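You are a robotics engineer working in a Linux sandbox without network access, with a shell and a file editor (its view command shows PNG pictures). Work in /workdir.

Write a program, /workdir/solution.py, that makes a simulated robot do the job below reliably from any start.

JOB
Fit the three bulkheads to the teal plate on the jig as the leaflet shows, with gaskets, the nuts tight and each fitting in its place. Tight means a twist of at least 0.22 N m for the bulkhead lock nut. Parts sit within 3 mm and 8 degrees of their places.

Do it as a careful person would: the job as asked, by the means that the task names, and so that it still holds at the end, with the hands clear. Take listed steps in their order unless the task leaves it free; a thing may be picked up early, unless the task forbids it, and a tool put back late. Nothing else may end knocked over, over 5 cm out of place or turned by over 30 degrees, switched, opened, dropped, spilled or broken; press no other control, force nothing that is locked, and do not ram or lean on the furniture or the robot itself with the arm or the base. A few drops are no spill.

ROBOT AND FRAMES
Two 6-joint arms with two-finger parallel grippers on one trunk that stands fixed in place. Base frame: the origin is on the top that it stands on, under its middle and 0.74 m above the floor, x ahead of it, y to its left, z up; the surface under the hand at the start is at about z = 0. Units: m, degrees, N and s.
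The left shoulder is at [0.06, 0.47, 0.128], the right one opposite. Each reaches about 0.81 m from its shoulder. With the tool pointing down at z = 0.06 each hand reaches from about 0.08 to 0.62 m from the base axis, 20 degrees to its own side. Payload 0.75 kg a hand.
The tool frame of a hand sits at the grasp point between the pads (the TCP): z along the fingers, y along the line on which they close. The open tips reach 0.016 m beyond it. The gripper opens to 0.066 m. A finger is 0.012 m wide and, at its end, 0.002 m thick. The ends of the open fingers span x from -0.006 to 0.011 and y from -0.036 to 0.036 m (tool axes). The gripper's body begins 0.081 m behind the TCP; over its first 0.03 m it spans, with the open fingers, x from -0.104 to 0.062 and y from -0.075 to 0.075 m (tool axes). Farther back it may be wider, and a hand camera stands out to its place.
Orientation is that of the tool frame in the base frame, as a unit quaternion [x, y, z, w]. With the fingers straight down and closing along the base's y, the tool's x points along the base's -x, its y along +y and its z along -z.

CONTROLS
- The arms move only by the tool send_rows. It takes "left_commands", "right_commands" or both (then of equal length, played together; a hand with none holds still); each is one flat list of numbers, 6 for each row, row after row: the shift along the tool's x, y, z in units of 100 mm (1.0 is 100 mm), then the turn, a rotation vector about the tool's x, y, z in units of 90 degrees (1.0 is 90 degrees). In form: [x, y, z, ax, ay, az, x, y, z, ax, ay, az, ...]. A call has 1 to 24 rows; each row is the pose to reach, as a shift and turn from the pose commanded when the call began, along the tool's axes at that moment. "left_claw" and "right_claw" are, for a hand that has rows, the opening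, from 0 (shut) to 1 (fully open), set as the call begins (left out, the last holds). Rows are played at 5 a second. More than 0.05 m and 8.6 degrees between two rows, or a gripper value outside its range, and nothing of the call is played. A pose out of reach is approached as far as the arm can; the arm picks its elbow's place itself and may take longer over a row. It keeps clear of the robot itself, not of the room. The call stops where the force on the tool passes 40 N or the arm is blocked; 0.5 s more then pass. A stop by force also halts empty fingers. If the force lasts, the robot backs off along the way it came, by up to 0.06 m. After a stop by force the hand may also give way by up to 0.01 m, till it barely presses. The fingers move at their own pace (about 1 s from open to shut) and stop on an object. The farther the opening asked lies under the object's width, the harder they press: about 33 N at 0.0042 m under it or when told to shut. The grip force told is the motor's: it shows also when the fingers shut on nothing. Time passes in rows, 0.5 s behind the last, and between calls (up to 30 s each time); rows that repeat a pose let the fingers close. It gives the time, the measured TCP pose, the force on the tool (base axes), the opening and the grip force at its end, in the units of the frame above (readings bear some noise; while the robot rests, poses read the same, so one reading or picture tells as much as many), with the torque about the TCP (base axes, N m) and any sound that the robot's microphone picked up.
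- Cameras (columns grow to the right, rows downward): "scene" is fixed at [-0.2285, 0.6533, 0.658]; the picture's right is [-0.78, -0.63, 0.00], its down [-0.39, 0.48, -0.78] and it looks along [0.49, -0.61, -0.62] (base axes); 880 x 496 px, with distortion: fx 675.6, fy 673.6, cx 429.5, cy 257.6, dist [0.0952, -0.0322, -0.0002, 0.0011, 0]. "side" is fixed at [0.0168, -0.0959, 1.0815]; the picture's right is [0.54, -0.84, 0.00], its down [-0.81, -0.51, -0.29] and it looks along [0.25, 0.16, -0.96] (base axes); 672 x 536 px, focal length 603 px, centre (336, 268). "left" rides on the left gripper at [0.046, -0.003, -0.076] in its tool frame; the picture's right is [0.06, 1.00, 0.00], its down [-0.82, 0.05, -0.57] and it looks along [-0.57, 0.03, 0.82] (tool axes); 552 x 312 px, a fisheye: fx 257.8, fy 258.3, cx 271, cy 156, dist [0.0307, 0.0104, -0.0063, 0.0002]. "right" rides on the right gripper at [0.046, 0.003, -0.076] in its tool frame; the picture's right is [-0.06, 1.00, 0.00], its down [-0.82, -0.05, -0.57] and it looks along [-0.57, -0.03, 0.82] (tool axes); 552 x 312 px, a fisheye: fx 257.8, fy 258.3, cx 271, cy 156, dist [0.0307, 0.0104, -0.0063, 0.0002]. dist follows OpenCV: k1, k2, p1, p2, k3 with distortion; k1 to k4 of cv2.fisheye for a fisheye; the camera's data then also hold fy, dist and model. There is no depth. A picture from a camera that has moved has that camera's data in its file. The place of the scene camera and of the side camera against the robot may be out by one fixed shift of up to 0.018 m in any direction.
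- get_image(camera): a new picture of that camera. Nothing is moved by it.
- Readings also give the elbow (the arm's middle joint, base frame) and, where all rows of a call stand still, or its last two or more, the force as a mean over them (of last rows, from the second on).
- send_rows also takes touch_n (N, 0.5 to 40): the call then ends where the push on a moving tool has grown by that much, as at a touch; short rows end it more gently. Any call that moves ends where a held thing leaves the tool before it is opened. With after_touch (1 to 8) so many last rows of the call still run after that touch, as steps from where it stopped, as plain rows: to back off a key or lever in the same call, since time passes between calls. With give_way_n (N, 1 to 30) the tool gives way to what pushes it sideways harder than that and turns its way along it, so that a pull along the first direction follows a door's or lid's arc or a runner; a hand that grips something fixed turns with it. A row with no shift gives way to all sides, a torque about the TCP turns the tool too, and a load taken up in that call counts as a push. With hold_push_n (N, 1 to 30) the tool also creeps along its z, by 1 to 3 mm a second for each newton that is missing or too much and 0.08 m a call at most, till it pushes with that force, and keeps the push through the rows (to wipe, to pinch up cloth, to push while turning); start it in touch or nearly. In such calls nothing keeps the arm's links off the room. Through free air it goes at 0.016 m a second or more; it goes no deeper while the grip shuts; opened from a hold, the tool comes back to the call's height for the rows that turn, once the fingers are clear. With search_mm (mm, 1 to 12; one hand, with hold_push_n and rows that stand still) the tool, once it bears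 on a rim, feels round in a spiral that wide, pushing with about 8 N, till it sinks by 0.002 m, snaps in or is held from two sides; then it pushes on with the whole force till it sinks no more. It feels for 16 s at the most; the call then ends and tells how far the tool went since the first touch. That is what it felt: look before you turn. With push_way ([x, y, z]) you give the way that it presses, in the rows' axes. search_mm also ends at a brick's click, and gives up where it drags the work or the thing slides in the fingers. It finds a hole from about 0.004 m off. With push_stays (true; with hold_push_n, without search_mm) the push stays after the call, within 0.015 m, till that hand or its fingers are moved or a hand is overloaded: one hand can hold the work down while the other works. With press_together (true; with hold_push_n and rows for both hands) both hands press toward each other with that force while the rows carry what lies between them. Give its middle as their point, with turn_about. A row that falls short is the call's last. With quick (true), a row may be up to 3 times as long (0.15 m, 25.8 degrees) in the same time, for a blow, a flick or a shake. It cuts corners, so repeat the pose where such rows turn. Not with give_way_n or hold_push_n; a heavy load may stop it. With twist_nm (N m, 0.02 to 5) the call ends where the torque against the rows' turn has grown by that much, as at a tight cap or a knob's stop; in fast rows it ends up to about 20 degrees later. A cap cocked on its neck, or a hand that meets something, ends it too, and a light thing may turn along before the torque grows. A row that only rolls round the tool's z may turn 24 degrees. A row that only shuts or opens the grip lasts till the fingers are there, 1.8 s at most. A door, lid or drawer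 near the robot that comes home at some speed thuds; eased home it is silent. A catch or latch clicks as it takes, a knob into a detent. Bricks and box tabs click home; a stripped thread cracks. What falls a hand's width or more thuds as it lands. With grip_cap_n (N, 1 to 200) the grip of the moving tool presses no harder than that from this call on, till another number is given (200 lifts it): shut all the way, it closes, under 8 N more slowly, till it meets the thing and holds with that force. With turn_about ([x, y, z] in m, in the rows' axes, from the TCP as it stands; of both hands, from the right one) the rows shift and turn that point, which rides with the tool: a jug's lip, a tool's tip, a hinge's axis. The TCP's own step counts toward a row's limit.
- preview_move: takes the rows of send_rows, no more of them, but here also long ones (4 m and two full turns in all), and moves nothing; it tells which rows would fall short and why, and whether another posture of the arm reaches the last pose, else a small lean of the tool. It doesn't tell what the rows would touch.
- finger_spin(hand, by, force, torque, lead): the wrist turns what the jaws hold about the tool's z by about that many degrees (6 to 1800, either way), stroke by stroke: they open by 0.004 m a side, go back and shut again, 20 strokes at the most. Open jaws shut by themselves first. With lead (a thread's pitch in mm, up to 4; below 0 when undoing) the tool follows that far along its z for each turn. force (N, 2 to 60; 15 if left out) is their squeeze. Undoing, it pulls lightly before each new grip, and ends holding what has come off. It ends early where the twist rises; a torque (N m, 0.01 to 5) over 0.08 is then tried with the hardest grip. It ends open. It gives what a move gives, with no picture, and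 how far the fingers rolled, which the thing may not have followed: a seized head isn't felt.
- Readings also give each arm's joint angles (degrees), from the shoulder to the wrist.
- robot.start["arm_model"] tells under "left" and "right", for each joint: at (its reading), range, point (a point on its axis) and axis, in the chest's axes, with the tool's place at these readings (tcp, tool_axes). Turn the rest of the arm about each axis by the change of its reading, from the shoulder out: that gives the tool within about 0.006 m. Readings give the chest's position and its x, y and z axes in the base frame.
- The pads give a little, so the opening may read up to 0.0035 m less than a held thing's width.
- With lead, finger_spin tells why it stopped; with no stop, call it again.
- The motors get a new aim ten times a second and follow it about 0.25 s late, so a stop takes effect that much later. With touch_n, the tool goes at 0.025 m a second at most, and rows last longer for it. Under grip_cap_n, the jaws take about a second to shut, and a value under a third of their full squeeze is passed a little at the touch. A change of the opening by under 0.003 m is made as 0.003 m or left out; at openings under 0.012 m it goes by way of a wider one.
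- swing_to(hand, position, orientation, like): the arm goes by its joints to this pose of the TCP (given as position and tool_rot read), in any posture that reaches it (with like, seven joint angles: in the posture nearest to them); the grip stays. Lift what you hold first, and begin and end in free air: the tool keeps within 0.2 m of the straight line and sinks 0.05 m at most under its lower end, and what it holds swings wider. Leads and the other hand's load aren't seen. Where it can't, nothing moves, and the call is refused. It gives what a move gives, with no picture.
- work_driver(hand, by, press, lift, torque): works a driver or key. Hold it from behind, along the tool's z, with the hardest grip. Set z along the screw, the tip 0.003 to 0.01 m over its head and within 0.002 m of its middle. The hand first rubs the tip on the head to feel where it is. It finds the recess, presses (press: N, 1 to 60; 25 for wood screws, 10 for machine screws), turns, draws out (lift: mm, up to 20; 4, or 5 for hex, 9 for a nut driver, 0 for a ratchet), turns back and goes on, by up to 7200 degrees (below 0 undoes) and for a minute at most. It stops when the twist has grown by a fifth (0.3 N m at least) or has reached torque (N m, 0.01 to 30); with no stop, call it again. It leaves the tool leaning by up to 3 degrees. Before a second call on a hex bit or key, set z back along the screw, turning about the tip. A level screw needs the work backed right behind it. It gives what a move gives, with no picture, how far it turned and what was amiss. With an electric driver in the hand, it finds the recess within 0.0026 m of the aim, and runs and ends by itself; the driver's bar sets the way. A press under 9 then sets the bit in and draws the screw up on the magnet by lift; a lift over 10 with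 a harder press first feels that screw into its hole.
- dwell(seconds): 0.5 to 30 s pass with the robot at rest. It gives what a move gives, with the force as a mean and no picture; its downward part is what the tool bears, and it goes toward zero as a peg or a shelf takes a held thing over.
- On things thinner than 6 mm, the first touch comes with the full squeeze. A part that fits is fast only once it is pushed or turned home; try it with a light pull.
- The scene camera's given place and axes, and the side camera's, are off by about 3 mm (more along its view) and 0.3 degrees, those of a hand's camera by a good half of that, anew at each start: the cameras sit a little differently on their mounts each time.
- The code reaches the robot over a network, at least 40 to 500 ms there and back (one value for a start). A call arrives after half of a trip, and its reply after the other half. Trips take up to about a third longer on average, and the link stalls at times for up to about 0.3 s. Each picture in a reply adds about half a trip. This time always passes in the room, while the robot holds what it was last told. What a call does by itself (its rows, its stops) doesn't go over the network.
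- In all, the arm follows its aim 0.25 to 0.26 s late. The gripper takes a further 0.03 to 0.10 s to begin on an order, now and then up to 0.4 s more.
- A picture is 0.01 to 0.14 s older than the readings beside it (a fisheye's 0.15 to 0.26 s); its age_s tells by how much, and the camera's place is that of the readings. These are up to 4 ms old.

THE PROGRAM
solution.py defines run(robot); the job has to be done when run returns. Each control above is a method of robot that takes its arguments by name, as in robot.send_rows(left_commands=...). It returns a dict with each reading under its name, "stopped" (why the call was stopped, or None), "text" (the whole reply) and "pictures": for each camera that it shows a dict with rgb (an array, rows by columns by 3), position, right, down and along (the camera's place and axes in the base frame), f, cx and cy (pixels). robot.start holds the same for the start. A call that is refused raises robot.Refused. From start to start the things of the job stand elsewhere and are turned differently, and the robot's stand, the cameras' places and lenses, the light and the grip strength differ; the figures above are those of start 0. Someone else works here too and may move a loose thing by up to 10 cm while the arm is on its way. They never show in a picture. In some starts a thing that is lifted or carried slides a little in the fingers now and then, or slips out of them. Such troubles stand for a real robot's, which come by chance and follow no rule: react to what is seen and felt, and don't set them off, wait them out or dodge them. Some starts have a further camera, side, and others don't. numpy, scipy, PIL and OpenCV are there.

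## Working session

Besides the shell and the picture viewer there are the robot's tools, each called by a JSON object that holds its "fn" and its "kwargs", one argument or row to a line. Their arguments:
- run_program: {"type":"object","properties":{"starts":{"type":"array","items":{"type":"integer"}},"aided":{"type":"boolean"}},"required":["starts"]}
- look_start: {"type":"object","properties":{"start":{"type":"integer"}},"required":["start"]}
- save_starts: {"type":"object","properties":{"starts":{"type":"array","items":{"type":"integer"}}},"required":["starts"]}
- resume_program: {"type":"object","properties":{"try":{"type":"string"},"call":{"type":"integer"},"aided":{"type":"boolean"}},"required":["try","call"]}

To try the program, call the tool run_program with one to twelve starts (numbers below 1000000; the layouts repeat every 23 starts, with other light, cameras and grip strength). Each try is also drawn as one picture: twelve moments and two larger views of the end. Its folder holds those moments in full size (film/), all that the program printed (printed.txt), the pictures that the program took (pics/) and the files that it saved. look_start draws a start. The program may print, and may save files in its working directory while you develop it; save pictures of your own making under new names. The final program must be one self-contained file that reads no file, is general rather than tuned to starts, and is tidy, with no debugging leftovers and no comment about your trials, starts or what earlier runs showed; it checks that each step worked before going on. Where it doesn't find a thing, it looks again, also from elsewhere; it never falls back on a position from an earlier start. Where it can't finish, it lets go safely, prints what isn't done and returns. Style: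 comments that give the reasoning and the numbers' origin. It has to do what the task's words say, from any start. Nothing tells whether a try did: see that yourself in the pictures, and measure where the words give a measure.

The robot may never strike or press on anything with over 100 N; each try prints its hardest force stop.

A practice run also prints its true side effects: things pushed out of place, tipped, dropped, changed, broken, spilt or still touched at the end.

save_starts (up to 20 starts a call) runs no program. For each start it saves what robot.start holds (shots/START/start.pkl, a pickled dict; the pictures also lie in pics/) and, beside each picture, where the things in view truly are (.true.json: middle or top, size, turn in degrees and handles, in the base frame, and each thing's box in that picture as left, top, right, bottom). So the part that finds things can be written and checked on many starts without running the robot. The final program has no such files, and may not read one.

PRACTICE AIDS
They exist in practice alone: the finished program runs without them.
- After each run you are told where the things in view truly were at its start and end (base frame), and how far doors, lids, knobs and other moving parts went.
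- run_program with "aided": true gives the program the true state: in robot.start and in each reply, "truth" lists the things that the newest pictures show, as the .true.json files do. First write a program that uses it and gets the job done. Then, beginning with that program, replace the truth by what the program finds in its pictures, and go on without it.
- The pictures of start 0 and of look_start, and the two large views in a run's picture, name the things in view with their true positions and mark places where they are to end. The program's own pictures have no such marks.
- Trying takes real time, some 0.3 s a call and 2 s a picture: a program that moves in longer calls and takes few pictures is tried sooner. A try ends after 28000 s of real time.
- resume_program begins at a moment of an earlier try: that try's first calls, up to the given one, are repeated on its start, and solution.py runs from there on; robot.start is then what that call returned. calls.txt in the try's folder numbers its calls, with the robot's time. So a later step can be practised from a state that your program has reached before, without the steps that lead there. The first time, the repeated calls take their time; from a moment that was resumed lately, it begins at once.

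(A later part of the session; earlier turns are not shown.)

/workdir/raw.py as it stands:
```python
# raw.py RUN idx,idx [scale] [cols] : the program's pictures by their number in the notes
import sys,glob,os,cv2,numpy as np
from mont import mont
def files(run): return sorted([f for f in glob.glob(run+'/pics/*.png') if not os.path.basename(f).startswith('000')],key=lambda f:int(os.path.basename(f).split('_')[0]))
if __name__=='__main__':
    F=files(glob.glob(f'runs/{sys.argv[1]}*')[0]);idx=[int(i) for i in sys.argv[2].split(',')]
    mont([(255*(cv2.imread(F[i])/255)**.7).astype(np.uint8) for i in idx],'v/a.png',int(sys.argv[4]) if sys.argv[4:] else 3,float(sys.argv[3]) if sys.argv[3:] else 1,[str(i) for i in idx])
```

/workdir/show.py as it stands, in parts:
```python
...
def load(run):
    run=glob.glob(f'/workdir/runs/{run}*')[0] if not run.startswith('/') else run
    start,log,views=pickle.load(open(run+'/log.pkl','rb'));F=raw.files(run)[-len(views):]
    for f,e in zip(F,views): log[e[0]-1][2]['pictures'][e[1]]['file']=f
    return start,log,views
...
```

```bash
cd /workdir; cat > t40.py <<'EOF'
# truth of bulkheads/gaskets near the jig at each picture whenever it changes
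import sys,glob,pickle,numpy as np
d=glob.glob(f'runs/{sys.argv[1]}')[0];start,log,views=pickle.load(open(d+'/log.pkl','rb'));last=None
a,b=int(sys.argv[2]),int(sys.argv[3]);y=float(sys.argv[4])
for i,v in enumerate(views):
    if a<=v[0]<=b:
        tr=log[v[0]-1][2].get('truth') or []
        s=[f"{t['name'][-8:]} {t['centre']} t{t.get('tilt')}" for t in tr if t['name'] in('small bulkhead','bulkhead gasket') and abs(t['centre'][1]-y)<.035 and abs(t['centre'][0]-.208)<.05]
        if s and s!=last: print(v[0],'p',i,*s);last=s
EOF
for s in 18 12 0; do echo "--- $s"; grep -v " press \| line up\| calibrated\|closely\| hold \|gripped\|at seat" runs/036_start$s/notes.txt | sed -n '/== gasket 0/,$p' | cut -c1-135 | head -24; done
```

```text
--- 18
#137 p35 == gasket 0
#137 p35 take gasket left True 1.71 [0.393 0.000 0.017] h-116/l0 [0.210 0.030 0.026] h-90/l0
#153 p38 STOP send_rows stopped in row 12 (left hand): the held thing left the tool; the commanded pose is now the measured one
#153 p38 LOST gasket [0.211 0.034 0.078]
#158 p40 seen [] 10
#168 p41 pushed -155.16 True -0.97
#171 p42 placed gasket 0.27 [5.4 0.3 5.7 -9.7 6.7 -0.0]
#173 p43 placed gasket 0.00 [-0.2 -0.9 1.2 0.1 -0.0 -0.0]
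#173 p43 LOST gasket [0.210 0.031 0.028]
#178 p45 seen [] 10
#178 p45 take gasket left True 1.78 [0.227 0.041 0.052] h-61/l9 [0.210 0.031 0.026] h-60/l0
#181 p46 LOST gasket [0.227 0.041 0.054]
#185 p48 seen ['gasket'] 9
#191 p51 seen [] 10
#191 p51 take gasket left True 1.26 [0.222 0.037 0.044] h-76/l14 [0.210 0.031 0.026] h-60/l0
#193 p52 LOST gasket [0.222 0.037 0.046]
#197 p54 seen ['gasket'] 9
#204 p57 seen ['gasket'] 9
#246 p75 seen [] 10
#265 p76 pushed -153.64 True 1.06
#268 p77 placed gasket 0.00 [1.1 2.2 -0.9 -0.6 1.1 0.1]
#270 p78 placed gasket 0.00 [-1.0 -1.6 2.5 -0.5 0.4 -0.0]
#270 p78 LOST gasket [0.210 0.032 0.028]
#274 p80 seen ['gasket'] 9
--- 12
#137 p38 == gasket 0
#137 p38 take gasket right True 1.99 [0.318 -0.080 0.017] h90/l0 [0.212 -0.067 0.026] h75/l0
#155 p43 offset [-0.7 -1.0 -0.0]
#159 p43 tipped [-1.0 0.0 -0.0] [0.1 0.7 -0.2 0.0 -0.0 0.1]
#171 p43 STOP send_rows stopped in row 3 (right hand): the force on the tool passed its limit at 40 N (the readings are from after the 
#171 p43 pushed 75.08 True -1.20
#175 p44 placed gasket 0.46 [0.2 -0.7 1.8 0.9 0.1 0.0]
#175 p44 TRUE gasket [0.208, -0.066, 0.028] tilt 0 yaw -108.0
#175 p44 == gasket 1
#175 p44 take gasket right True 1.99 [0.319 -0.152 0.017] h90/l0 [0.212 -0.152 0.026] h60/l0
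#193 p49 offset [-0.5 1.1 -0.0]
#197 p49 tipped [-1.0 -0.0 -0.0] [0.2 1.3 0.7 0.2 -0.1 0.1]
#212 p49 pushed 60.29 True -0.88
#216 p50 placed gasket 0.65 [-0.7 0.1 2.2 1.4 0.7 -0.0]
#216 p50 TRUE gasket [0.208, -0.149, 0.028] tilt 0 yaw -122.0
#216 p50 == gasket 2
#216 p50 take gasket right True 1.40 [0.318 -0.223 0.017] h-90/l0 [0.211 -0.237 0.026] h60/l0
#234 p55 offset [0.4 1.1 0.0]
#236 p55 tipped [-1.0 0.0 0.0] [0.9 1.9 0.4 0.1 0.0 0.2]
#247 p55 pushed 60.13 True -0.96
#251 p56 placed gasket 0.91 [-0.4 -0.1 -0.5 -0.0 0.5 0.0]
#251 p56 TRUE gasket [0.207, -0.235, 0.028] tilt 0 yaw 63.0
#251 p56 == plate 1
#251 p56 take plate right True 1.24 [0.254 0.130 0.020] h91/l30 [0.211 -0.152 0.030] h90/l30
--- 0
#128 p36 == gasket 0
#128 p36 take gasket left True 1.99 [0.362 0.125 0.017] h-87/l0 [0.210 0.136 0.026] h-74/l0
#143 p41 offset [0.1 1.2 0.0]
#145 p41 tipped [-1.0 0.0 -0.0] [0.7 -2.0 1.0 -0.3 0.0 -0.1]
#157 p41 STOP send_rows stopped in row 3 (left hand): the force on the tool passed its limit at 44 N (the readings are from after the s
#157 p41 pushed -74.71 False 17.41
#161 p42 placed gasket 0.82 [0.1 0.4 18.8 16.8 4.5 0.0]
#163 p43 placed gasket 0.86 [-0.7 -0.2 16.9 16.3 4.3 -0.2]
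#177 p44 STOP send_rows stopped in row 3 (left hand): the force on the tool passed its limit at 40 N (the readings are from after the s
#177 p44 pushed 14.86 True -0.71
#181 p45 placed gasket 0.73 [-0.2 0.1 1.5 0.2 -1.0 0.0]
#181 p45 TRUE gasket [0.208, 0.135, 0.028] tilt 0 yaw -75.0
#181 p45 == gasket 1
#181 p45 take gasket left True 1.95 [0.365 0.055 0.017] h-87/l0 [0.210 0.051 0.026] h-74/l0
#202 p51 offset [1.1 -0.4 0.0]
#204 p51 tipped [-1.0 0.0 -0.0] [0.5 -0.9 1.2 -0.3 -0.1 -0.1]
#218 p51 pushed -74.60 True -0.75
#221 p52 placed gasket 0.57 [-0.4 0.5 -0.3 -0.2 -0.5 0.0]
#221 p52 TRUE gasket [0.208, 0.135, 0.028] tilt 0 yaw -75.0
#221 p52 == gasket 2
#221 p52 take gasket right True 1.85 [0.369 -0.015 0.017] h93/l0 [0.211 -0.034 0.026] h76/l0
#250 p57 offset [0.1 1.2 -0.0]
#260 p57 tipped [-1.0 0.0 0.0] [0.2 -0.8 1.3 0.2 -0.0 -0.0]
#282 p57 STOP send_rows stopped in row 3 (right hand): the force on the tool passed its limit at 40 N (the readings are from after the 
```

```bash
cd /workdir && echo 18; python t40.py 036_start18 140 280 0.035 | head -14; grep -A8 "#137 p35 take" runs/036_start18/notes.txt | cut -c1-140; echo 12; python t40.py 036_start12 170 340 -0.065 | head; grep -v "at seat\|closely" runs/036_start12/notes.txt | sed -n '/== plate/,$p' | cut -c1-135 | head -34; echo 0;  python t40.py 036_start0 240 340 -0.035 | head;  sed -n '/== gasket 2/,$p' runs/036_start0/notes.txt | cut -c1-135 | head -40
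```

```text
18
142 p 36 bulkhead [0.208, 0.034, 0.034] t0
156 p 39 bulkhead [0.208, 0.034, 0.034] t0 d gasket [0.218, 0.044, 0.042] t52
171 p 42 bulkhead [0.206, 0.03, 0.038] t11 d gasket [0.22, 0.04, 0.043] t64
268 p 77 bulkhead [0.206, 0.034, 0.038] t10 d gasket [0.226, 0.045, 0.04] t89
#137 p35 take gasket left True 1.71 [0.393 0.000 0.017] h-116/l0 [0.210 0.030 0.026] h-90/l0
#142 p36 closely ('gasket', np.float64(0.75)) [-0.3 1.7 0.1]
#144 p37 closely ('gasket', np.float64(0.68)) [-0.032 0.202 0.064]
#149 p37 gripped gasket 6.80 32.80 [0.337 0.142 0.181]
#151 p38 hold 0.16 0.85 [0.9 0.1 0.5 -0.0 -0.1 -0.0]
#153 p38 STOP send_rows stopped in row 12 (left hand): the held thing left the tool; the commanded pose is now the measured one
#153 p38 LOST gasket [0.211 0.034 0.078]
#158 p40 seen [] 10
#163 p41 press 0 [-0.1 0.7 25.0 0.0 -0.1 0.0] [0.5 -2.9 -0.6]
12
175 p 44 d gasket [0.208, -0.066, 0.028] t0 bulkhead [0.208, -0.065, 0.034] t0
277 p 63 d gasket [0.208, -0.064, 0.028] t0 bulkhead [0.208, -0.064, 0.034] t0
297 p 66 d gasket [0.21, -0.066, 0.033] t5 bulkhead [0.209, -0.065, 0.039] t5
#251 p56 == plate 1
#251 p56 take plate right True 1.24 [0.254 0.130 0.020] h91/l30 [0.211 -0.152 0.030] h90/l30
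#259 p58 gripped plate 57.50 21.70 [0.3 0.1 1.3]
#261 p59 hold 0.91 0.96 [-0.2 -0.0 0.2 -0.1 -0.1 0.1]
#267 p61 calibrated [0.0 0.0 0.0]
#267 p61 line up 0 0.96 [-0.2 -1.3 -19.7 0.2 0.0 -0.3]
#269 p62 calibrated [0.0 0.0 0.0]
#269 p62 line up 0 0.96 [0.3 0.0 1.3 0.2 -0.1 -0.4]
#269 p62 offset [0.5 -1.1 -0.3]
#270 p62 press 0 [0.6 1.2 22.8 0.2 -0.2 0.1] [0.6 -0.8 2.0]
#271 p62 press 0 [1.1 2.4 22.6 0.7 -0.3 -0.0] [-4.0 -3.1 2.0]
#272 p62 inserted 19.61
#273 p62 felt 12.96 [-1.5 3.9] 
#279 p64 calibrated [0.0 0.0 0.0]
#279 p64 SLID 0.07 0.84 [-1.6 0.6 -5.0 -1.8 1.6 1.2]
#279 p64 line up 0 0.84 [1.5 0.9 -25.0 1.7 -2.2 0.1]
#285 p65 calibrated [0.0 0.0 0.0]
#285 p65 line up 0 0.84 [0.1 -0.2 0.8 0.2 0.2 0.0]
#285 p65 offset [-0.3 1.2 0.1]
#286 p65 press 0 [0.8 0.3 20.6 0.0 0.0 0.1] [2.4 4.5 -0.6]
#287 p65 press 0 [-0.2 0.4 14.4 -0.1 0.1 0.1] [1.9 1.7 -0.3]
#288 p65 press 0 [0.4 0.4 9.3 -0.0 -0.0 0.2] [-1.0 1.1 -2.4]
#289 p65 press 0 [0.3 1.2 7.4 0.5 -0.1 -0.2] [-4.8 -0.9 0.0]
#290 p65 inserted 4.43
#291 p65 felt 2.56 [-3.1 -0.1] 
#297 p66 placed plate 0.00 [0.3 0.3 2.8 1.3 -2.7 -1.0]
#300 p67 placed plate 0.94 [-0.1 -0.4 5.6 1.3 -2.7 -1.1]
#300 p67 take plate right True 1.83 [0.211 -0.153 0.036] h89/l3 [0.211 -0.152 0.030] h90/l0
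#304 p69 LOST plate [0.212 -0.152 0.038]
#309 p71 seen ['plate'] 6
#315 p74 seen [] 7
#315 p74 TROUBLE found no plate that can be taken
#356 p92 seen [] 7
#356 p92 take plate right True 1.47 [0.211 -0.153 0.033] h89/l6 [0.211 -0.152 0.030] h90/l0
0
242 p 55 bulkhead [0.208, -0.035, 0.034] t0
245 p 56 bulkhead [0.208, -0.035, 0.034] t0 d gasket [0.203, -0.038, 0.075] t0
250 p 57 bulkhead [0.208, -0.035, 0.034] t0 d gasket [0.207, -0.034, 0.054] t1
287 p 58 bulkhead [0.223, -0.047, 0.039] t94 d gasket [0.234, -0.051, 0.04] t72
#221 p52 == gasket 2
#221 p52 take gasket right True 1.85 [0.369 -0.015 0.017] h93/l0 [0.211 -0.034 0.026] h76/l0
#226 p53 closely ('gasket', np.float64(0.66)) [2.3 -0.8 0.0]
#228 p54 closely ('gasket', np.float64(0.71)) [0.380 0.101 -0.019]
#240 p54 gripped gasket 6.70 32.70 [0.8 0.9 0.4]
#242 p55 hold 0.12 0.89 [1.1 -0.1 -0.2 0.4 0.2 0.0]
#245 p56 calibrated [-2.4 -1.5 0.0]
#245 p56 line up 0.57 0.65 [4.0 3.7 -19.8 -0.0 0.1 -0.3]
#250 p57 calibrated [0.080 -0.023 -0.108]
#250 p57 line up 0.59 0.65 [-0.1 -0.2 0.7 -0.7 0.1 -0.2]
#250 p57 offset [0.1 1.2 -0.0]
#260 p57 tipped [-1.0 0.0 0.0] [0.2 -0.8 1.3 0.2 -0.0 -0.0]
#276 p57 press 0 [1.2 0.2 35.6 0.4 -0.4 -0.1] [2.9 4.8 7.6]
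#277 p57 press 5 [0.2 -1.7 32.8 -0.0 -0.3 -0.0] [0.0 -4.9 5.2]
#278 p57 press 5 [4.9 -0.5 30.7 0.4 -0.7 0.1] [8.1 10.7 10.3]
#279 p57 press 10 [6.7 -2.0 29.5 0.3 -0.9 -0.0] [6.7 4.8 11.1]
#280 p57 press 15 [9.7 -3.6 27.9 0.1 -1.2 -0.2] [10.4 9.0 18.7]
#281 p57 press 20 [9.6 -4.8 21.7 -0.4 -0.9 -0.2] [11.0 11.8 21.2]
#282 p57 STOP send_rows stopped in row 3 (right hand): the force on the tool passed its limit at 40 N (the readings are from after the 
#282 p57 pushed 76.25 False 22.04
#287 p58 at seat [0.0 0.0 0.0 0.0 0.0 0.0]
#287 p58 placed gasket 0.00 [1.0 -1.0 -1.4 0.1 0.0 0.0]
#290 p59 at seat [0.0 0.0 0.0 0.0 0.0 0.0]
#290 p59 placed gasket 0.00 [0.0 0.0 0.0 0.0 0.0 0.0]
#290 p59 LOST gasket [0.211 -0.034 0.028]
#295 p61 seen ['gasket'] 7
#301 p64 seen ['gasket'] 7
#344 p82 seen ['gasket'] 7
#386 p100 seen ['gasket'] 7
#429 p118 seen ['gasket', 'valve'] 6
#473 p136 seen ['gasket'] 7
#513 p154 seen ['gasket'] 7
#555 p172 seen ['gasket'] 7
#555 p172 TROUBLE found no gasket that can be taken
#597 p190 seen ['gasket'] 7
#638 p208 seen ['gasket'] 7
#676 p226 seen ['gasket'] 7
#676 p226 TROUBLE found no gasket that can be taken
#718 p244 seen ['gasket'] 7
#760 p262 seen ['gasket'] 7
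```

```bash
cd /workdir && for d in runs/036*; do echo "${d#runs/036_}: $(awk '/ == /{k=$4} k=="gasket" && /offset|tipped|pushed|LOST|SLID/' $d/notes.txt | head -14 | sed -E 's/^#[0-9]+ p[0-9]+ //; s/tipped \[[^]]*\] \[([^ ]+ [^ ]+ [^ ]+).*/t(\1)/; s/offset \[([^ ]+ [^ ]+).*/| o(\1)/; s/pushed [^ ]+ //' | tr '\n' ' ' | cut -c1-260)"; done; echo; for d in runs/036*; do echo "${d#runs/036_}: $(awk '/ == /{k=$4} k!="gasket" && /inserted|felt|LOST|SLID|TROUBLE/{printf "%s:%s%s ", substr(k,1,3), substr($3,1,1), ($3=="inserted"||$3=="felt")?sprintf("%.0f",$4):$3}' $d/notes.txt | cut -c1-250)"; done; python show.py 036_start18 39,41,42,43 1.8 2 130,40,400,240 r
```

```text
start0: | o(0.1 1.2) t(0.7 -2.0 1.0) False 17.41 True -0.71 | o(1.1 -0.4) t(0.5 -0.9 1.2) True -0.75 | o(0.1 1.2) t(0.2 -0.8 1.3) False 22.04 LOST gasket [0.211 -0.034 0.028] 
start1: | o(0.1 1.2) t(-0.4 -1.0 0.7) True 0.11 | o(0.8 -0.9) t(-0.5 -0.7 0.9) True -0.47 | o(0.1 1.2) t(0.5 1.5 -0.2) True 0.23 
start12: | o(-0.7 -1.0) t(0.1 0.7 -0.2) True -1.20 | o(-0.5 1.1) t(0.2 1.3 0.7) True -0.88 | o(0.4 1.1) t(0.9 1.9 0.4) True -0.96 
start18: LOST gasket [0.211 0.034 0.078] True -0.97 LOST gasket [0.210 0.031 0.028] LOST gasket [0.227 0.041 0.054] LOST gasket [0.222 0.037 0.046] True 1.06 LOST gasket [0.210 0.032 0.028] LOST gasket [0.363 -0.060 0.052] | o(-1.2 -0.2) t(-0.7 1.8 4.6) False 5.36 Fals
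start20: | o(0.1 1.2) t(0.5 -0.1 1.4) True -0.61 | o(-0.8 0.9) t(0.5 -0.1 0.7) True -0.14 | o(0.1 1.2) t(0.4 0.2 1.0) True 0.16 
start21: | o(-0.2 1.2) t(0.5 -2.0 0.5) True -0.04 | o(1.1 -0.4) t(1.0 -2.8 -0.1) True 0.00 | o(0.5 -1.1) t(1.2 -1.7 0.3) True -1.16 
start22: | o(0.1 1.2) t(0.0 -1.6 1.0) True -1.02 | o(1.1 -0.4) t(1.3 -2.2 0.3) True -0.27 | o(-0.7 -1.0) t(0.5 -1.9 2.5) True -1.01 
start3: | o(0.1 1.2) t(0.8 -0.2 1.2) True 0.36 | o(-1.1 0.4) t(0.5 1.3 0.4) True 1.14 | o(0.1 1.2) t(0.0 2.4 0.0) False 11.23 False 5.01 True 0.44 
start5: | o(0.1 1.2) t(0.3 -1.0 0.9) False 17.92 True -0.81 | o(-1.1 -0.5) t(-0.1 -0.4 -0.4) True -1.25 | o(-0.7 -1.0) t(0.5 -0.5 0.0) True -1.00 
start7: | o(-1.2 -0.2) t(0.4 0.6 0.4) True -0.52 | o(-0.5 1.1) t(0.6 2.2 0.5) True -0.80 | o(0.4 1.1) t(0.8 1.4 0.1) True -0.67 
start8: | o(0.1 1.2) t(-1.0 -0.9 1.3) True -0.84 | o(-1.1 0.4) t(-0.2 1.7 1.1) False 19.69 True -0.70 | o(0.1 1.2) t(0.4 0.8 0.7) True -3.70 False 20.22 False 0.38 True 0.16 
start9: | o(0.1 1.2) t(0.5 -0.8 -0.3) True -1.39 | o(1.1 -0.4) t(0.6 -1.6 -0.3) True -1.04 | o(-0.2 1.2) t(-0.0 1.2 0.6) True -0.25 

start0: bul:i-0 bul:i-0 bul:i0 
start1: bul:i0 bul:i-0 bul:i1 pla:i0 nut:SSLID nut:i4 nut:f3 nut:i10 nut:f-1 nut:i1 bar:i0 pip:i0 val:i1 val:i-1 
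start12: bul:i1 bul:i-0 bul:i-1 pla:i20 pla:f13 pla:SSLID pla:i4 pla:f3 pla:LLOST pla:TTROUBLE pla:LLOST pla:TTROUBLE pla:TTROUBLE pla:TTROUBLE pla:LLOST pla:LLOST pla:TTROUBLE pla:TTROUBLE pla:LLOST pla:TTROUBLE pla:LLOST pla:TTROUBLE 
start18: bul:i-0 bul:SSLID bul:i2 bul:f0 bul:i0 
start20: bul:i-0 bul:i1 bul:i0 pla:i20 pla:f-0 nut:i1 nut:i1 nut:i6 nut:f-2 bar:i1 pip:i0 val:i0 
start21: bul:i-1 bul:i-0 bul:i0 pla:SSLID pla:i0 nut:i6 nut:f-1 nut:i5 nut:f-0 nut:i1 bar:i-0 pip:i0 val:LLOST val:LLOST val:LLOST val:SSLID val:SSLID val:i0 
start22: bul:i-0 bul:i-0 bul:TTROUBLE bul:i1 pla:i2 pla:f1 nut:i0 nut:i5 nut:f1 nut:i1 bar:i1 pip:i-0 val:i-1 
start3: bul:i0 bul:i-1 bul:i0 pla:i1 nut:i1 nut:i1 nut:i1 bar:i17 bar:f0 pip:i1 val:i-0 
start5: bul:i-0 bul:i-0 bul:i1 pla:SSLID pla:i20 pla:f-0 nut:LLOST nut:SSLID nut:i-1 nut:i5 nut:f-1 nut:i7 nut:f2 nut:LLOST nut:TTROUBLE nut:TTROUBLE nut:TTROUBLE nut:TTROUBLE nut:TTROUBLE nut:TTROUBLE 
start7: bul:i-0 bul:i-0 bul:i5 bul:f-1 pla:i-0 nut:i0 nut:i1 nut:SSLID nut:i7 nut:f4 nut:SSLID nut:i1 bar:i-1 pip:i0 val:LLOST val:LLOST val:i-0 
start8: bul:LLOST bul:i0 bul:i-0 bul:i4 bul:f-1 pla:i20 pla:f-0 nut:i6 nut:f0 nut:i1 nut:i5 nut:f-0 bar:i1 pip:i0 val:i21 val:f0 
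start9: bul:i5 bul:f-1 bul:i2 bul:i-0 pla:i19 pla:f-1 nut:i0 nut:i4 nut:f-1 nut:i5 nut:f1 bar:i0 pip:i-0 val:i-1 
```

View /workdir/v/a.png

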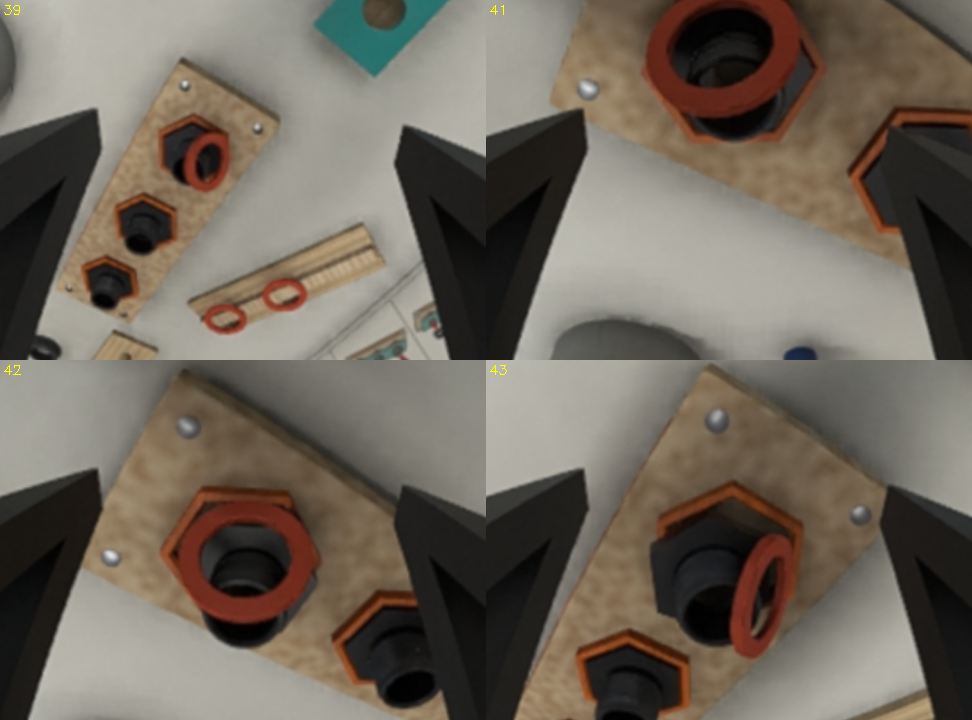

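```bash
cd /workdir && ls runs/036_start5 | head -30 | tr '\n' ' '; grep -v "at seat\|closely\|calibrated" runs/036_start5/notes.txt | sed -n '/== nut 2/,$p' | cut -c1-125 | head -32; for s in 1 7; do echo; grep -B6 -A3 "felt [34]" runs/036_start$s/notes.txt | cut -c1-125|head -11; done; tail -2 runs/036_start5/notes.txt | cut -c1-150
```

```text
ck116.pkl ck151.pkl ck196.pkl ck267.pkl ck318.pkl ck412.pkl ck442.pkl ck539.pkl ck840.pkl ck88.pkl notes.txt pics printed.txt solution.py #840 p129 == nut 2
#840 p129 take nut right True 1.99 [0.018 -0.311 0.000] h105/l0 [0.207 -0.036 0.038] h75/l0
#856 p131 gripped nut 39.90 22.50 [-2.0 -0.1 -0.5]
#858 p132 hold 0.89 0.96 [-0.1 -0.2 0.2 -0.0 -0.4 0.0]
#861 p133 line up 0.82 0.77 [-1.4 -1.5 -22.1 -0.2 -0.0 0.0]
#875 p134 line up 0.78 0.77 [0.0 -0.4 1.5 0.3 -0.8 0.1]
#875 p134 offset [-0.5 -1.1 -0.0]
#876 p134 press 0 [0.5 2.6 10.5 0.6 -0.3 -0.1] [1.5 2.9 -0.7]
#877 p134 inserted 7.48
#878 p134 felt 1.97 [1.4 9.5] 
#892 p134 stroke 169.60 0.04 0.00 [11.3 -2.1]
#898 p135 placed nut 0.12 [-0.7 0.3 -2.2 0.0 0.1 -0.0]
#901 p136 placed nut 0.07 [-1.0 0.6 2.0 0.0 -0.0 0.0]
#901 p136 LOST nut [0.207 -0.036 0.046]
#906 p138 seen [] 4
#906 p138 TROUBLE found no nut that can be taken
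#948 p156 seen [] 4
#948 p156 TROUBLE found no nut that can be taken
#993 p174 seen [] 6
#993 p174 TROUBLE found no nut that can be taken
#993 p174 TROUBLE found no nut that can be taken
#993 p174 TROUBLE found no nut that can be taken
#1034 p192 seen ['valve'] 3
#1034 p192 TROUBLE found no nut that can be taken


#516 p101 calibrated [0.077 -0.085 0.009]
#516 p101 line up 0.88 0.87 [0.0 -0.5 -1.6 -0.1 -0.0 -0.0]
#516 p101 offset [-0.7 -0.9 -0.4]
#517 p101 press 0 [0.6 0.6 11.5 0.3 -0.3 0.2] [-2.8 -4.0 -2.3]
#518 p101 press 0 [0.5 1.2 9.6 0.3 -0.2 -0.1] [3.6 3.3 5.3]
#519 p101 inserted 6.60
#520 p101 felt 3.82 [-1.4 -0.0] 
#520 p101 to spot [0.120 0.015 0.000] h0/l28
#525 p102 SLID 0.34 0.98 [0.4 -0.3 1.7 0.1 21.1 0.0]
#529 p103 calibrated [0.1 -0.2 -0.4]
#1034 p192 seen ['valve'] 3
#1034 p192 TROUBLE found no nut that can be taken
```

```bash
cd /workdir && cat src/c_view.py
```

```text
# ---------------------------------------------------------------- pictures

# The silhouette of one finger, from its back over the tip to its far edge (tool frame, y from
# the pad), and further points that take in the knuckle. Triangulated from the hand cameras.
FINGER = np.array([[21.5, 24, -43], [9.15, 0.3, 16.45], [-0.45, -0.4, 14.7], [-22.9, 5.5, -50.7]]) * MM
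KNUCKLE = np.array([[-20, 6, -66], [10, 90, -72], [33, 90, -49], [32, 20, -48], [22.5, 20, -34]]) * MM
TIPS = np.array([3, 0, 15.5]) * MM  # the middle between the fingertips
EDGE = np.dtype([("own", float, 3), ("pixel", float, 2), ("normal", float, 2), ("inside", int), ("outside", int)])


def camera_pose(picture):
    turn = Rotation.from_matrix(np.c_[picture["right"], picture["down"], picture["along"]])
    return pose(picture["position"], turn.as_rotvec())


def sample(image, pixels, how=cv2.INTER_LINEAR):
    pixels = pixels.astype(np.float32)
    return cv2.remap(image, pixels[..., 0], pixels[..., 1], how, borderMode=cv2.BORDER_REPLICATE)


def step_weights(edges):
    """Weights on the log colours that make the expected step across each edge count 1.

    Where the hue changes, brightness counts little: shadows change that as well. Dark things are
    the exception, since their sides mirror the hue of what is round them."""
    step = LOG_COLOUR[edges["outside"]] - LOG_COLOUR[edges["inside"]]
    grey = step.mean(1, keepdims=True)
    weights = step - grey * np.where((norm(step - grey) > 0.3) & (edges["inside"] != COLOUR["black"]), 0.9, 0)[:, None]
    return weights / (weights * step).sum(1, keepdims=True)


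def agreement(misfit, edges):
    """The share of an outline that is borne out; a misfit of 0.8 pixels counts half."""
    return (0.5 ** ((misfit / 0.8) ** 2)).sum() / max(len(edges), 15)


def faint(edges):
    """White on the table: by the light it is the brighter or the darker of the two."""
    return (edges["inside"] == COLOUR["white"]) & (edges["outside"] == COLOUR["table"])


class View:
    """A picture of a hand's fisheye camera. T is the camera's pose, q the arm's reading."""

    def __init__(self, picture, arm, q, mount):
        self.arm, self.q, self.gap, self.T, self.colours = arm, q, arm.gap, mount, None
        self.focal = np.array([picture["f"], picture["fy"]])
        self.middle, self.bend = np.array([picture["cx"], picture["cy"]]), picture["dist"]
        # Blur mixes light, not pixel values, so edges lie true only in linear light.
        self.light = cv2.GaussianBlur((picture["rgb"].astype(np.float32) / 255) ** 2.2, (0, 0), 0.6)
        self.logs = np.log(255 * self.light ** (1 / 2.2) + 8)
        rows, columns = np.indices(self.light.shape[:2])
        free = (np.hypot(columns - self.middle[0], rows - self.middle[1]) < 1.09 * self.focal[0]).astype(np.uint8)
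        for corners in self.fingers(np.vstack([FINGER[1:], KNUCKLE])):
            border = np.linspace(corners, np.roll(corners, -1, 0), 8, axis=1).reshape(-1, 3)
            cv2.fillPoly(free, [self.project(border).round().astype(np.int32)], 0)
        self.free = cv2.erode(free, np.ones((7, 7), np.uint8), borderValue=0) > 0

    def fingers(self, points):
        return [(points + self.gap / 2 * Y) * [1, side, 1] for side in (1, -1)]

    @property
    def eye(self):
        return self.T[:3, 3]

    def stretch(self, angle):
        return 1 + np.polyval([*self.bend[::-1], 0], angle * angle)

    def project(self, points):
        seen = (np.asarray(points) - self.eye) @ self.T[:3, :3]
        angle = np.minimum(np.arctan2(norm(seen[..., :2]), seen[..., 2]), 1.5)
        return unit(seen[..., :2]) * (angle * self.stretch(angle))[..., None] * self.focal + self.middle

    def rays(self, pixels):
        off = (np.atleast_2d(pixels) - self.middle) / self.focal
        angle = norm(off)
        for _ in range(5):
            angle = norm(off) / self.stretch(angle)
        return np.c_[unit(off) * np.sin(angle)[:, None], np.cos(angle)] @ self.T[:3, :3].T

    def at_height(self, pixels, z):
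        rays = self.rays(pixels)
        return self.eye + rays * ((z - self.eye[2]) / np.minimum(rays[:, 2:], -1e-3))

    def pixels(self, part, length):
        """How long a length looks at the part, within what is worth searching."""
        return np.clip(length * self.focal[0] / norm(part.centre() - self.eye), 5, 24)

    def shows(self, pixels):
        column, row = np.clip(np.round(pixels), 0, np.array(self.free.shape[::-1]) - 1).astype(int).T
        return self.free[row, column]

    def outline(self, part, others=()):
        """The part's visible edges between two colours; the normals point off the part."""
        own_eye = apply(inverse(part.T), self.eye)
        own, ways = (np.vstack(column) for column in zip(*[solid.edges(own_eye) for solid in part.solids]))
        points = apply(part.T, own)
        keep = self.shows(self.project(points))
        own, points, ways = own[keep], points[keep], ways[keep] @ part.T[:3, :3].T
        rays = unit(points - self.eye)
        across = unit(np.cross(rays, ways))
        # Two rays graze the edge, and two more make sure that no other edge is within 1.6 pixels.
        fan = rays + np.array([-1.6, -0.05, 0.05, 1.6])[:, None, None] / self.focal[0] * across
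        parts = [part] + [other for other in others if other is not part]
        depth, colour, who = (a.reshape(4, -1) for a in cast(parts, self.eye, unit(fan.reshape(-1, 3))))
        first = depth[1] < depth[2]
        keep = ((colour[0] == colour[1]) & (colour[1] != colour[2]) & (colour[2] == colour[3]) & ~MURKY[colour[1:3]].all(0)
                & (abs(depth[1:3].min(0) - norm(points - self.eye)) < 3 * MM) & (np.where(first, who[1], who[2]) == 0))
        edges = np.zeros(len(own), EDGE)
        edges["own"], edges["pixel"] = own, self.project(points)
        edges["normal"] = self.normals(points, ways, across * np.where(first, 1, -1)[:, None])
        edges["inside"], edges["outside"] = np.where(first, colour[1:3], colour[2:0:-1])
        return edges[keep]

    def normals(self, points, ways, outward):
        pixels = self.project(points)
        normals = unit(self.project(points + 1e-4 * ways) - pixels)[:, ::-1] * [1, -1]
        return normals * np.sign(((self.project(points + 1e-4 * outward) - pixels) * normals).sum(1))[:, None]

    def best_shift(self, edges, reach):
        """The shift in the picture that lays the edges best on colour steps, and how well (0 to 1)."""
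        edges = edges[::len(edges) // 120 + 1]
        steps = np.arange(-reach, reach + 1, 1.5)
        shifts = np.stack(np.meshgrid(steps, steps), -1).reshape(-1, 2)
        out, inn = (sample(self.logs, (edges["pixel"] + side * edges["normal"])[:, None] + shifts) for side in (1.7, -1.7))
        strength = ((out - inn) * step_weights(edges)[:, None]).sum(2)
        strength[faint(edges)] = abs(strength[faint(edges)])
        scores = np.clip(strength / 0.6, -0.3, 1).mean(0)
        return shifts[scores.argmax()], scores.max()

    def match(self, edges, reach):
        """Moves each edge along its normal to the nearest step of its kind; drops those with none."""
        if not len(edges):
            return edges
        offsets = np.arange(-reach - 2, reach + 2.01, 0.5)
        line = edges["pixel"][:, None] + edges["normal"][:, None] * offsets[:, None]
        light, logs = sample(self.light, line, cv2.INTER_CUBIC), sample(self.logs, line)
        strength = ((logs[:, 8:] - logs[:, :-8]) * step_weights(edges)[:, None]).sum(2)
        strength[faint(edges)] = abs(strength[faint(edges)])
        offsets, each = offsets[4:-4], np.arange(len(edges))
        best = np.argmax(np.minimum(strength, 1) * (1 - 0.4 * (offsets / reach) ** 2) + 0.05 * strength, 1)
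        # Near that step the edge is where the light changes fastest, to a part of a pixel.
        level = (light * unit(light[each, best + 8] - light[each, best])[:, None]).sum(2)
        slope = level[:, 6:-2] - level[:, 2:-6]
        peak = np.argmax(np.where(abs(np.arange(len(offsets)) - best[:, None]) <= 3, slope, -9), 1).clip(1, len(offsets) - 2)
        before, top, after = (slope[each, peak + k] for k in (-1, 0, 1))
        offset = offsets[peak] + 0.25 * (before - after) / np.minimum(before - 2 * top + after, -1e-6)
        found = edges.copy()
        found["pixel"] += found["normal"] * offset[:, None]
        return found[(strength[each, best] > 0.2) & (top >= np.maximum(before, after))]

    def misfit(self, points, found):
        """Pixels from the found edges to their points, and how that changes as a point shifts."""
        def along_normal(moved):
            return ((self.project(moved) - found["pixel"]) * found["normal"]).sum(-1)

        misfit = along_normal(points)
        return misfit, ((along_normal(points + 1e-5 * np.eye(3)[:, None]) - misfit) / 1e-5).T

    def rate(self, part, others):
        edges = self.outline(part, others)
        found = self.match(edges, 2)
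        return agreement(self.misfit(apply(part.T, found["own"]), found)[0], edges)

    def finger_edges(self):
        """The outline of the open fingers; T has to be the camera's pose in the tool frame."""
        pieces = []
        for side, corners in zip((1, -1), self.fingers(FINGER)):
            for a, b, span in zip(corners, corners[1:], ((0.3, 0.95, 14), (0.3, 0.7, 3), (0.06, 0.6, 14))):
                edges = np.zeros(span[2], EDGE)
                edges["own"] = a + np.linspace(*span)[:, None] * (b - a)
                edges["pixel"], edges["inside"] = self.project(edges["own"]), COLOUR["black"]
                way = unit(self.project(edges["own"] + 1e-4 * (b - a)) - edges["pixel"])
                edges["normal"] = way[:, ::-1] * [-side, side]
                pieces.append(edges)
        return np.concatenate(pieces)


def fit(view, parts, others, doubt, reaches, shifts=None):
    """Lays the parts' outlines on the picture's edges by robust least squares.

    The unknowns are a twist of the camera, a twist of each part, and by how many pixels each
    outline looks too wide. doubt is the covariance of the twists. The parts and the view are
    moved; the twists are returned with their new covariance. Each part's score becomes the
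    share of its outline that is borne out."""
    camera, starts, count = view.T, [part.T for part in parts], len(doubt)
    prior = block_diag(np.linalg.inv(doubt), np.eye(len(parts)) / 0.2 ** 2)
    unknown = np.zeros(len(prior))
    for reach in reaches:
        outlines = [view.outline(part, others) for part in parts]
        for edges, shift in zip(outlines, shifts or []):
            edges["pixel"] += shift
        matches = [view.match(edges, reach) for edges in outlines]
        for round_ in range(3):
            normal, gradient = prior.copy(), prior @ unknown
            for k, (part, found) in enumerate(zip(parts, matches)):
                points = apply(part.T, found["own"])
                misfit, slope = view.misfit(points, found)
                misfit += unknown[count + k]
                J = np.zeros((len(found), len(unknown)))
                J[:, :6] = -np.c_[slope, np.cross(points - view.eye, slope)]
                J[:, 6 * k + 6:6 * k + 12] = np.c_[slope, np.cross(points - part.T[:3, 3], slope)]
                J[:, count + k] = 1
                # Neighbouring points err alike, so an outline counts as 60 points of half a pixel at most.
                weight = min(1, 60 / max(len(found), 1)) / 0.5 ** 2 / np.where(faint(found), 4, 1)
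                if round_ or not shifts:
                    weight = weight / (1 + (3 * misfit / reach) ** 2)
                normal += J.T @ (J * weight[:, None])
                gradient += J.T @ (weight * misfit)
                part.score = agreement(misfit, outlines[k])
            unknown -= np.linalg.solve(normal, gradient)
            view.T = nudge(camera, unknown[:6])
            for k, part in enumerate(parts):
                part.T = nudge(starts[k], unknown[6 * k + 6:6 * k + 12])
        shifts = None
    return unknown[:count], np.linalg.inv(normal)[:count, :count]
```

```bash
cd /workdir && for s in 3 8; do sed -n '/== gasket 2/,/== plate/p' runs/036_start$s/notes.txt | grep "press\|pushed\|placed\|LOST\|take" | sed -E 's/press ([0-9]+) \[([^ ]+) ([^ ]+) ([^ ]+).*/~\1:\4/' | awk '{if($3~/^~/)printf "%s ",$3; else print substr($0,1,100)}'; done; python t40.py 036_start3 200 420 -0.085 | tail -6; python t40.py 036_start8 250 520 -0.085 | tail -7;  sed -n '/def hang_gasket/,/def push_gasket/p' src_bak3/f_job.py
```

```text
#214 p49 take gasket right True 1.99 [0.320 -0.069 0.017] h91/l0 [0.211 -0.086 0.026] h75/l0
~0:26.7 ~0:25.7 ~5:25.0 ~10:20.5 ~10:19.5 ~15:19.1 ~20:12.1 #259 p56 pushed 75.46 False 11.23
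#264 p57 placed gasket 0.53 [0.5 -0.4 20.5 1.2 -9.7 -0.0]
#267 p58 placed gasket 0.62 [1.5 -0.8 21.5 0.6 -10.1 0.2]
~0:26.5 ~0:22.0 ~0:20.4 ~5:16.6 ~5:15.1 ~10:11.2 ~10:10.7 ~15:9.9 ~20:5.0 #282 p59 pushed 94.29 False 5.01
#287 p60 placed gasket 0.50 [0.1 0.5 2.7 -0.3 0.5 0.0]
#290 p61 placed gasket 0.72 [0.2 -0.0 4.9 0.1 0.2 0.0]
~0:28.9 ~0:26.1 ~0:23.2 ~0:18.7 ~0:14.3 ~0:10.6 ~0:7.5 ~0:4.3 ~0:0.3 #311 p62 pushed 80.03 True 0.44
#315 p63 placed gasket 0.60 [0.5 0.3 1.3 -0.5 0.6 0.0]
#274 p55 take gasket right True 1.98 [0.331 -0.073 0.017] h101/l0 [0.209 -0.083 0.026] h76/l0
~0:26.1 ~0:21.8 ~0:17.0 ~0:11.6 ~0:8.4 ~0:7.2 ~5:5.5 ~10:-3.7 #319 p60 pushed 75.88 True -3.70
#323 p61 placed gasket 0.82 [0.1 0.2 18.6 -12.0 -17.4 0.1]
#326 p62 placed gasket 0.73 [-0.8 0.4 19.3 -11.5 -17.9 0.0]
~0:24.9 ~0:22.6 ~5:20.2 ~10:20.3 ~15:20.3 #335 p63 pushed 57.31 False 20.22
#339 p64 placed gasket 0.84 [-0.6 -0.4 19.4 -12.2 -17.1 -0.2]
#342 p65 placed gasket 0.77 [-0.2 0.1 19.0 -12.5 -17.5 0.1]
~0:25.7 ~0:25.2 ~5:24.2 ~10:19.4 ~10:15.7 ~10:10.4 ~10:7.2 ~10:5.4 ~15:4.9 ~20:4.9 ~25:3.7 #359 p66 pushed 54.27 False 0.38
#362 p67 placed gasket 0.60 [-0.8 -0.2 1.6 0.9 0.4 -0.0]
#365 p68 placed gasket 0.69 [-0.2 0.1 1.3 0.1 0.7 -0.0]
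~0:27.1 ~0:22.5 ~0:17.7 ~0:12.7 ~0:7.2 ~0:2.4 ~0:-0.0 #376 p69 pushed 79.69 True 0.16
#380 p70 placed gasket 0.72 [-0.0 -0.3 1.0 -0.0 0.3 -0.0]
238 p 55 bulkhead [0.208, -0.084, 0.034] t0 d gasket [0.208, -0.085, 0.056] t1
245 p 56 bulkhead [0.208, -0.084, 0.034] t0 d gasket [0.207, -0.084, 0.056] t1
264 p 57 bulkhead [0.208, -0.084, 0.038] t10 d gasket [0.208, -0.085, 0.047] t10
287 p 60 bulkhead [0.208, -0.085, 0.037] t8 d gasket [0.208, -0.085, 0.031] t8
315 p 63 bulkhead [0.209, -0.085, 0.034] t0 d gasket [0.209, -0.086, 0.028] t0
366 p 72 bulkhead [0.208, -0.086, 0.034] t0 d gasket [0.209, -0.086, 0.028] t0
252 p 54 bulkhead [0.208, -0.084, 0.034] t0
292 p 59 bulkhead [0.208, -0.084, 0.034] t0 d gasket [0.207, -0.084, 0.074] t1
299 p 60 bulkhead [0.208, -0.084, 0.034] t0 d gasket [0.207, -0.083, 0.055] t1
323 p 61 bulkhead [0.208, -0.085, 0.034] t0 d gasket [0.207, -0.084, 0.046] t22
339 p 64 bulkhead [0.207, -0.085, 0.034] t0 d gasket [0.207, -0.084, 0.046] t22
362 p 67 bulkhead [0.207, -0.085, 0.034] t0 d gasket [0.207, -0.085, 0.028] t0
380 p 70 bulkhead [0.209, -0.085, 0.034] t0 d gasket [0.208, -0.085, 0.028] t0
```

```bash
cd /workdir && sed -n '/def tip_in/,/def screw/p' src_bak3/f_job.py; sed -n '/def deliver/,/def fit_part/p' src_bak3/f_job.py | tail -22
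```

```text
    def tip_in(self, arm, seat):
        """Leads a bulkhead's flange into its pocket, which leaves it less than a millimetre.

        Tilted by 10 degrees, one corner dips in 2.5 mm clear of the wall. Drawn as far the other way,
        it nests in the pocket's corner and so centres the flange, which is then levelled."""
        def tilted(out, tilt, draw, depth):
            corner = flange[:3, 3] + 25 * MM * out
            return pose(corner + (draw * out - depth * Z) * MM, tilt * DEG * np.cross(Z, out)) @ pose(-corner) @ level

        level = self.over(arm, seat, ENTRY["bulkhead"])
        flange, rate = level @ arm.hold, self.planner.rater(arm, "bulkhead", self.planner.obstacles([self.scene.jig], None))
        out = max((T[:3, 1] for T in turned(flange, 60)), key=lambda out: rate(tilted(out, 10, 0, 5)))
        stages = ((10, -2.5, -4), (10, -2.5, 4.3), (10, 2.5, 5.3), (0, 1, 6.3))
        arm.go(tilted(out, *stages[0]), 0.005)
        arm.settle(tilted(out, *stages[0]), apply(inverse(level), flange[:3, 3] + 25 * MM * out), 0.7 * MM)
        arm.follow([arm.angles(tilted(out, *stage)) for a, b in zip(stages, stages[1:]) for stage in np.linspace(a, b, 6)[1:]])
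        note("tipped", out @ level[:3, :3], twist_between(flange, arm.tool() @ arm.hold) / np.repeat([MM, DEG], 3))

    def insert(self, arm, seat):
        """Lowers the held part into its seat and tells by the depth whether it went in."""
        kind = arm.held.kind
        if kind == "gasket":  # as low as the inner finger can go, which is to the top of the stub
            T = self.over(arm, seat, ENTRY[kind])
            T = raised(T, 50.5 * MM - apply(T, TIPS)[2])
            arm.go(T, 0.004)
            arm.settle(T, arm.hold[:3, 3], 0.5 * MM, 0.6 * MM)
            return True
        if kind == "bulkhead":
            self.tip_in(arm, seat)
        # Only lightly, since a part that has missed would be pushed askew in the fingers.
        rests = SEATED[kind] + NUT_RISE / MM * (kind == "nut")
        T, halfway = self.over(arm, seat, rests), (ENTRY[kind] - rests) / 2 * MM
        left = arm.press(raised(T, -3 * MM), 0) - 3 * MM
        note("inserted", left * 1e3)
        if left > min(halfway / 1.5, 4 * MM):
            left = arm.feel_in(T)
            note("felt", left * 1e3, twist_between(T, arm.tool())[:2] * 1e3, arm.reply["stopped"])
        if left < halfway and kind in FITTINGS:  # a firm push takes it home
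            note("firmly", arm.press(raised(T, -8 * MM), 15) * 1e3 - 8)
        return left < halfway

    def push_gasket(self, arm, part, turns):
        """The gasket clings to the stub; a fingertip on either side slides it down.

        One that hangs askew jams unless a finger meets its high side, hence the turns of the hand."""
        def tips_at(height, turn):
            T = pointing_down(np.r_[part.T[:2, 3], height * MM], facing + arm.side * turn * DEG, lean)
            return T @ pose(-TIPS - 2 * MM * X)  # the lowest bit of the slanted fingertips

        facing, lean = heading(arm.tool()), np.arccos(min(-arm.tool()[2, 2], 1))
        arm.go(raised(arm.tool(), max(58 * MM - apply(arm.tool(), TIPS)[2], 0)), 0.01)
        for turn in turns:
            arm.go(tips_at(60, turn), 0.01, gap=35 * MM)
            arm.settle(tips_at(60, turn), TIPS, 0.8 * MM)
            part.felt = arm.press(tips_at(30.8, turn), 25) < 2.5 * MM
            note("pushed", turn, str(part.felt), (arm.tool() - tips_at(30.8, turn))[2, 3] * 1e3)
            arm.go(tips_at(65, turn), 0.01)
            if part.felt:
                return

    def screw(self, arm, part):
        if not plan:
            raise Trouble(f"found no place for the {part.kind}")
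        if not plan.seats:
            note("to spot", plan.goal[:3, 3], heading_of(plan.goal @ plan.grip))
            return self.set_down(arm, plan.goal)
        seat = inverse(self.scene.jig.T) @ plan.goal
        self.line_up(arm, seat)
        if not self.insert(arm, seat):
            self.misses += 1
            return
        arm.held, part.T, self.unseen = None, self.axis(part.kind, seat), (arm, part, seat)
        if part.kind == "nut":
            part.T = raised(part.T, NUT_RISE)
            self.screw(arm, part)
        elif part.kind == "gasket":
            arm.set_gap(opening(part.kind), 3)
            self.push_gasket(arm, part, (0,))
        else:
            part.felt = True
            self.let_go(arm, part)

    def fit_part(self, kind, station):
```

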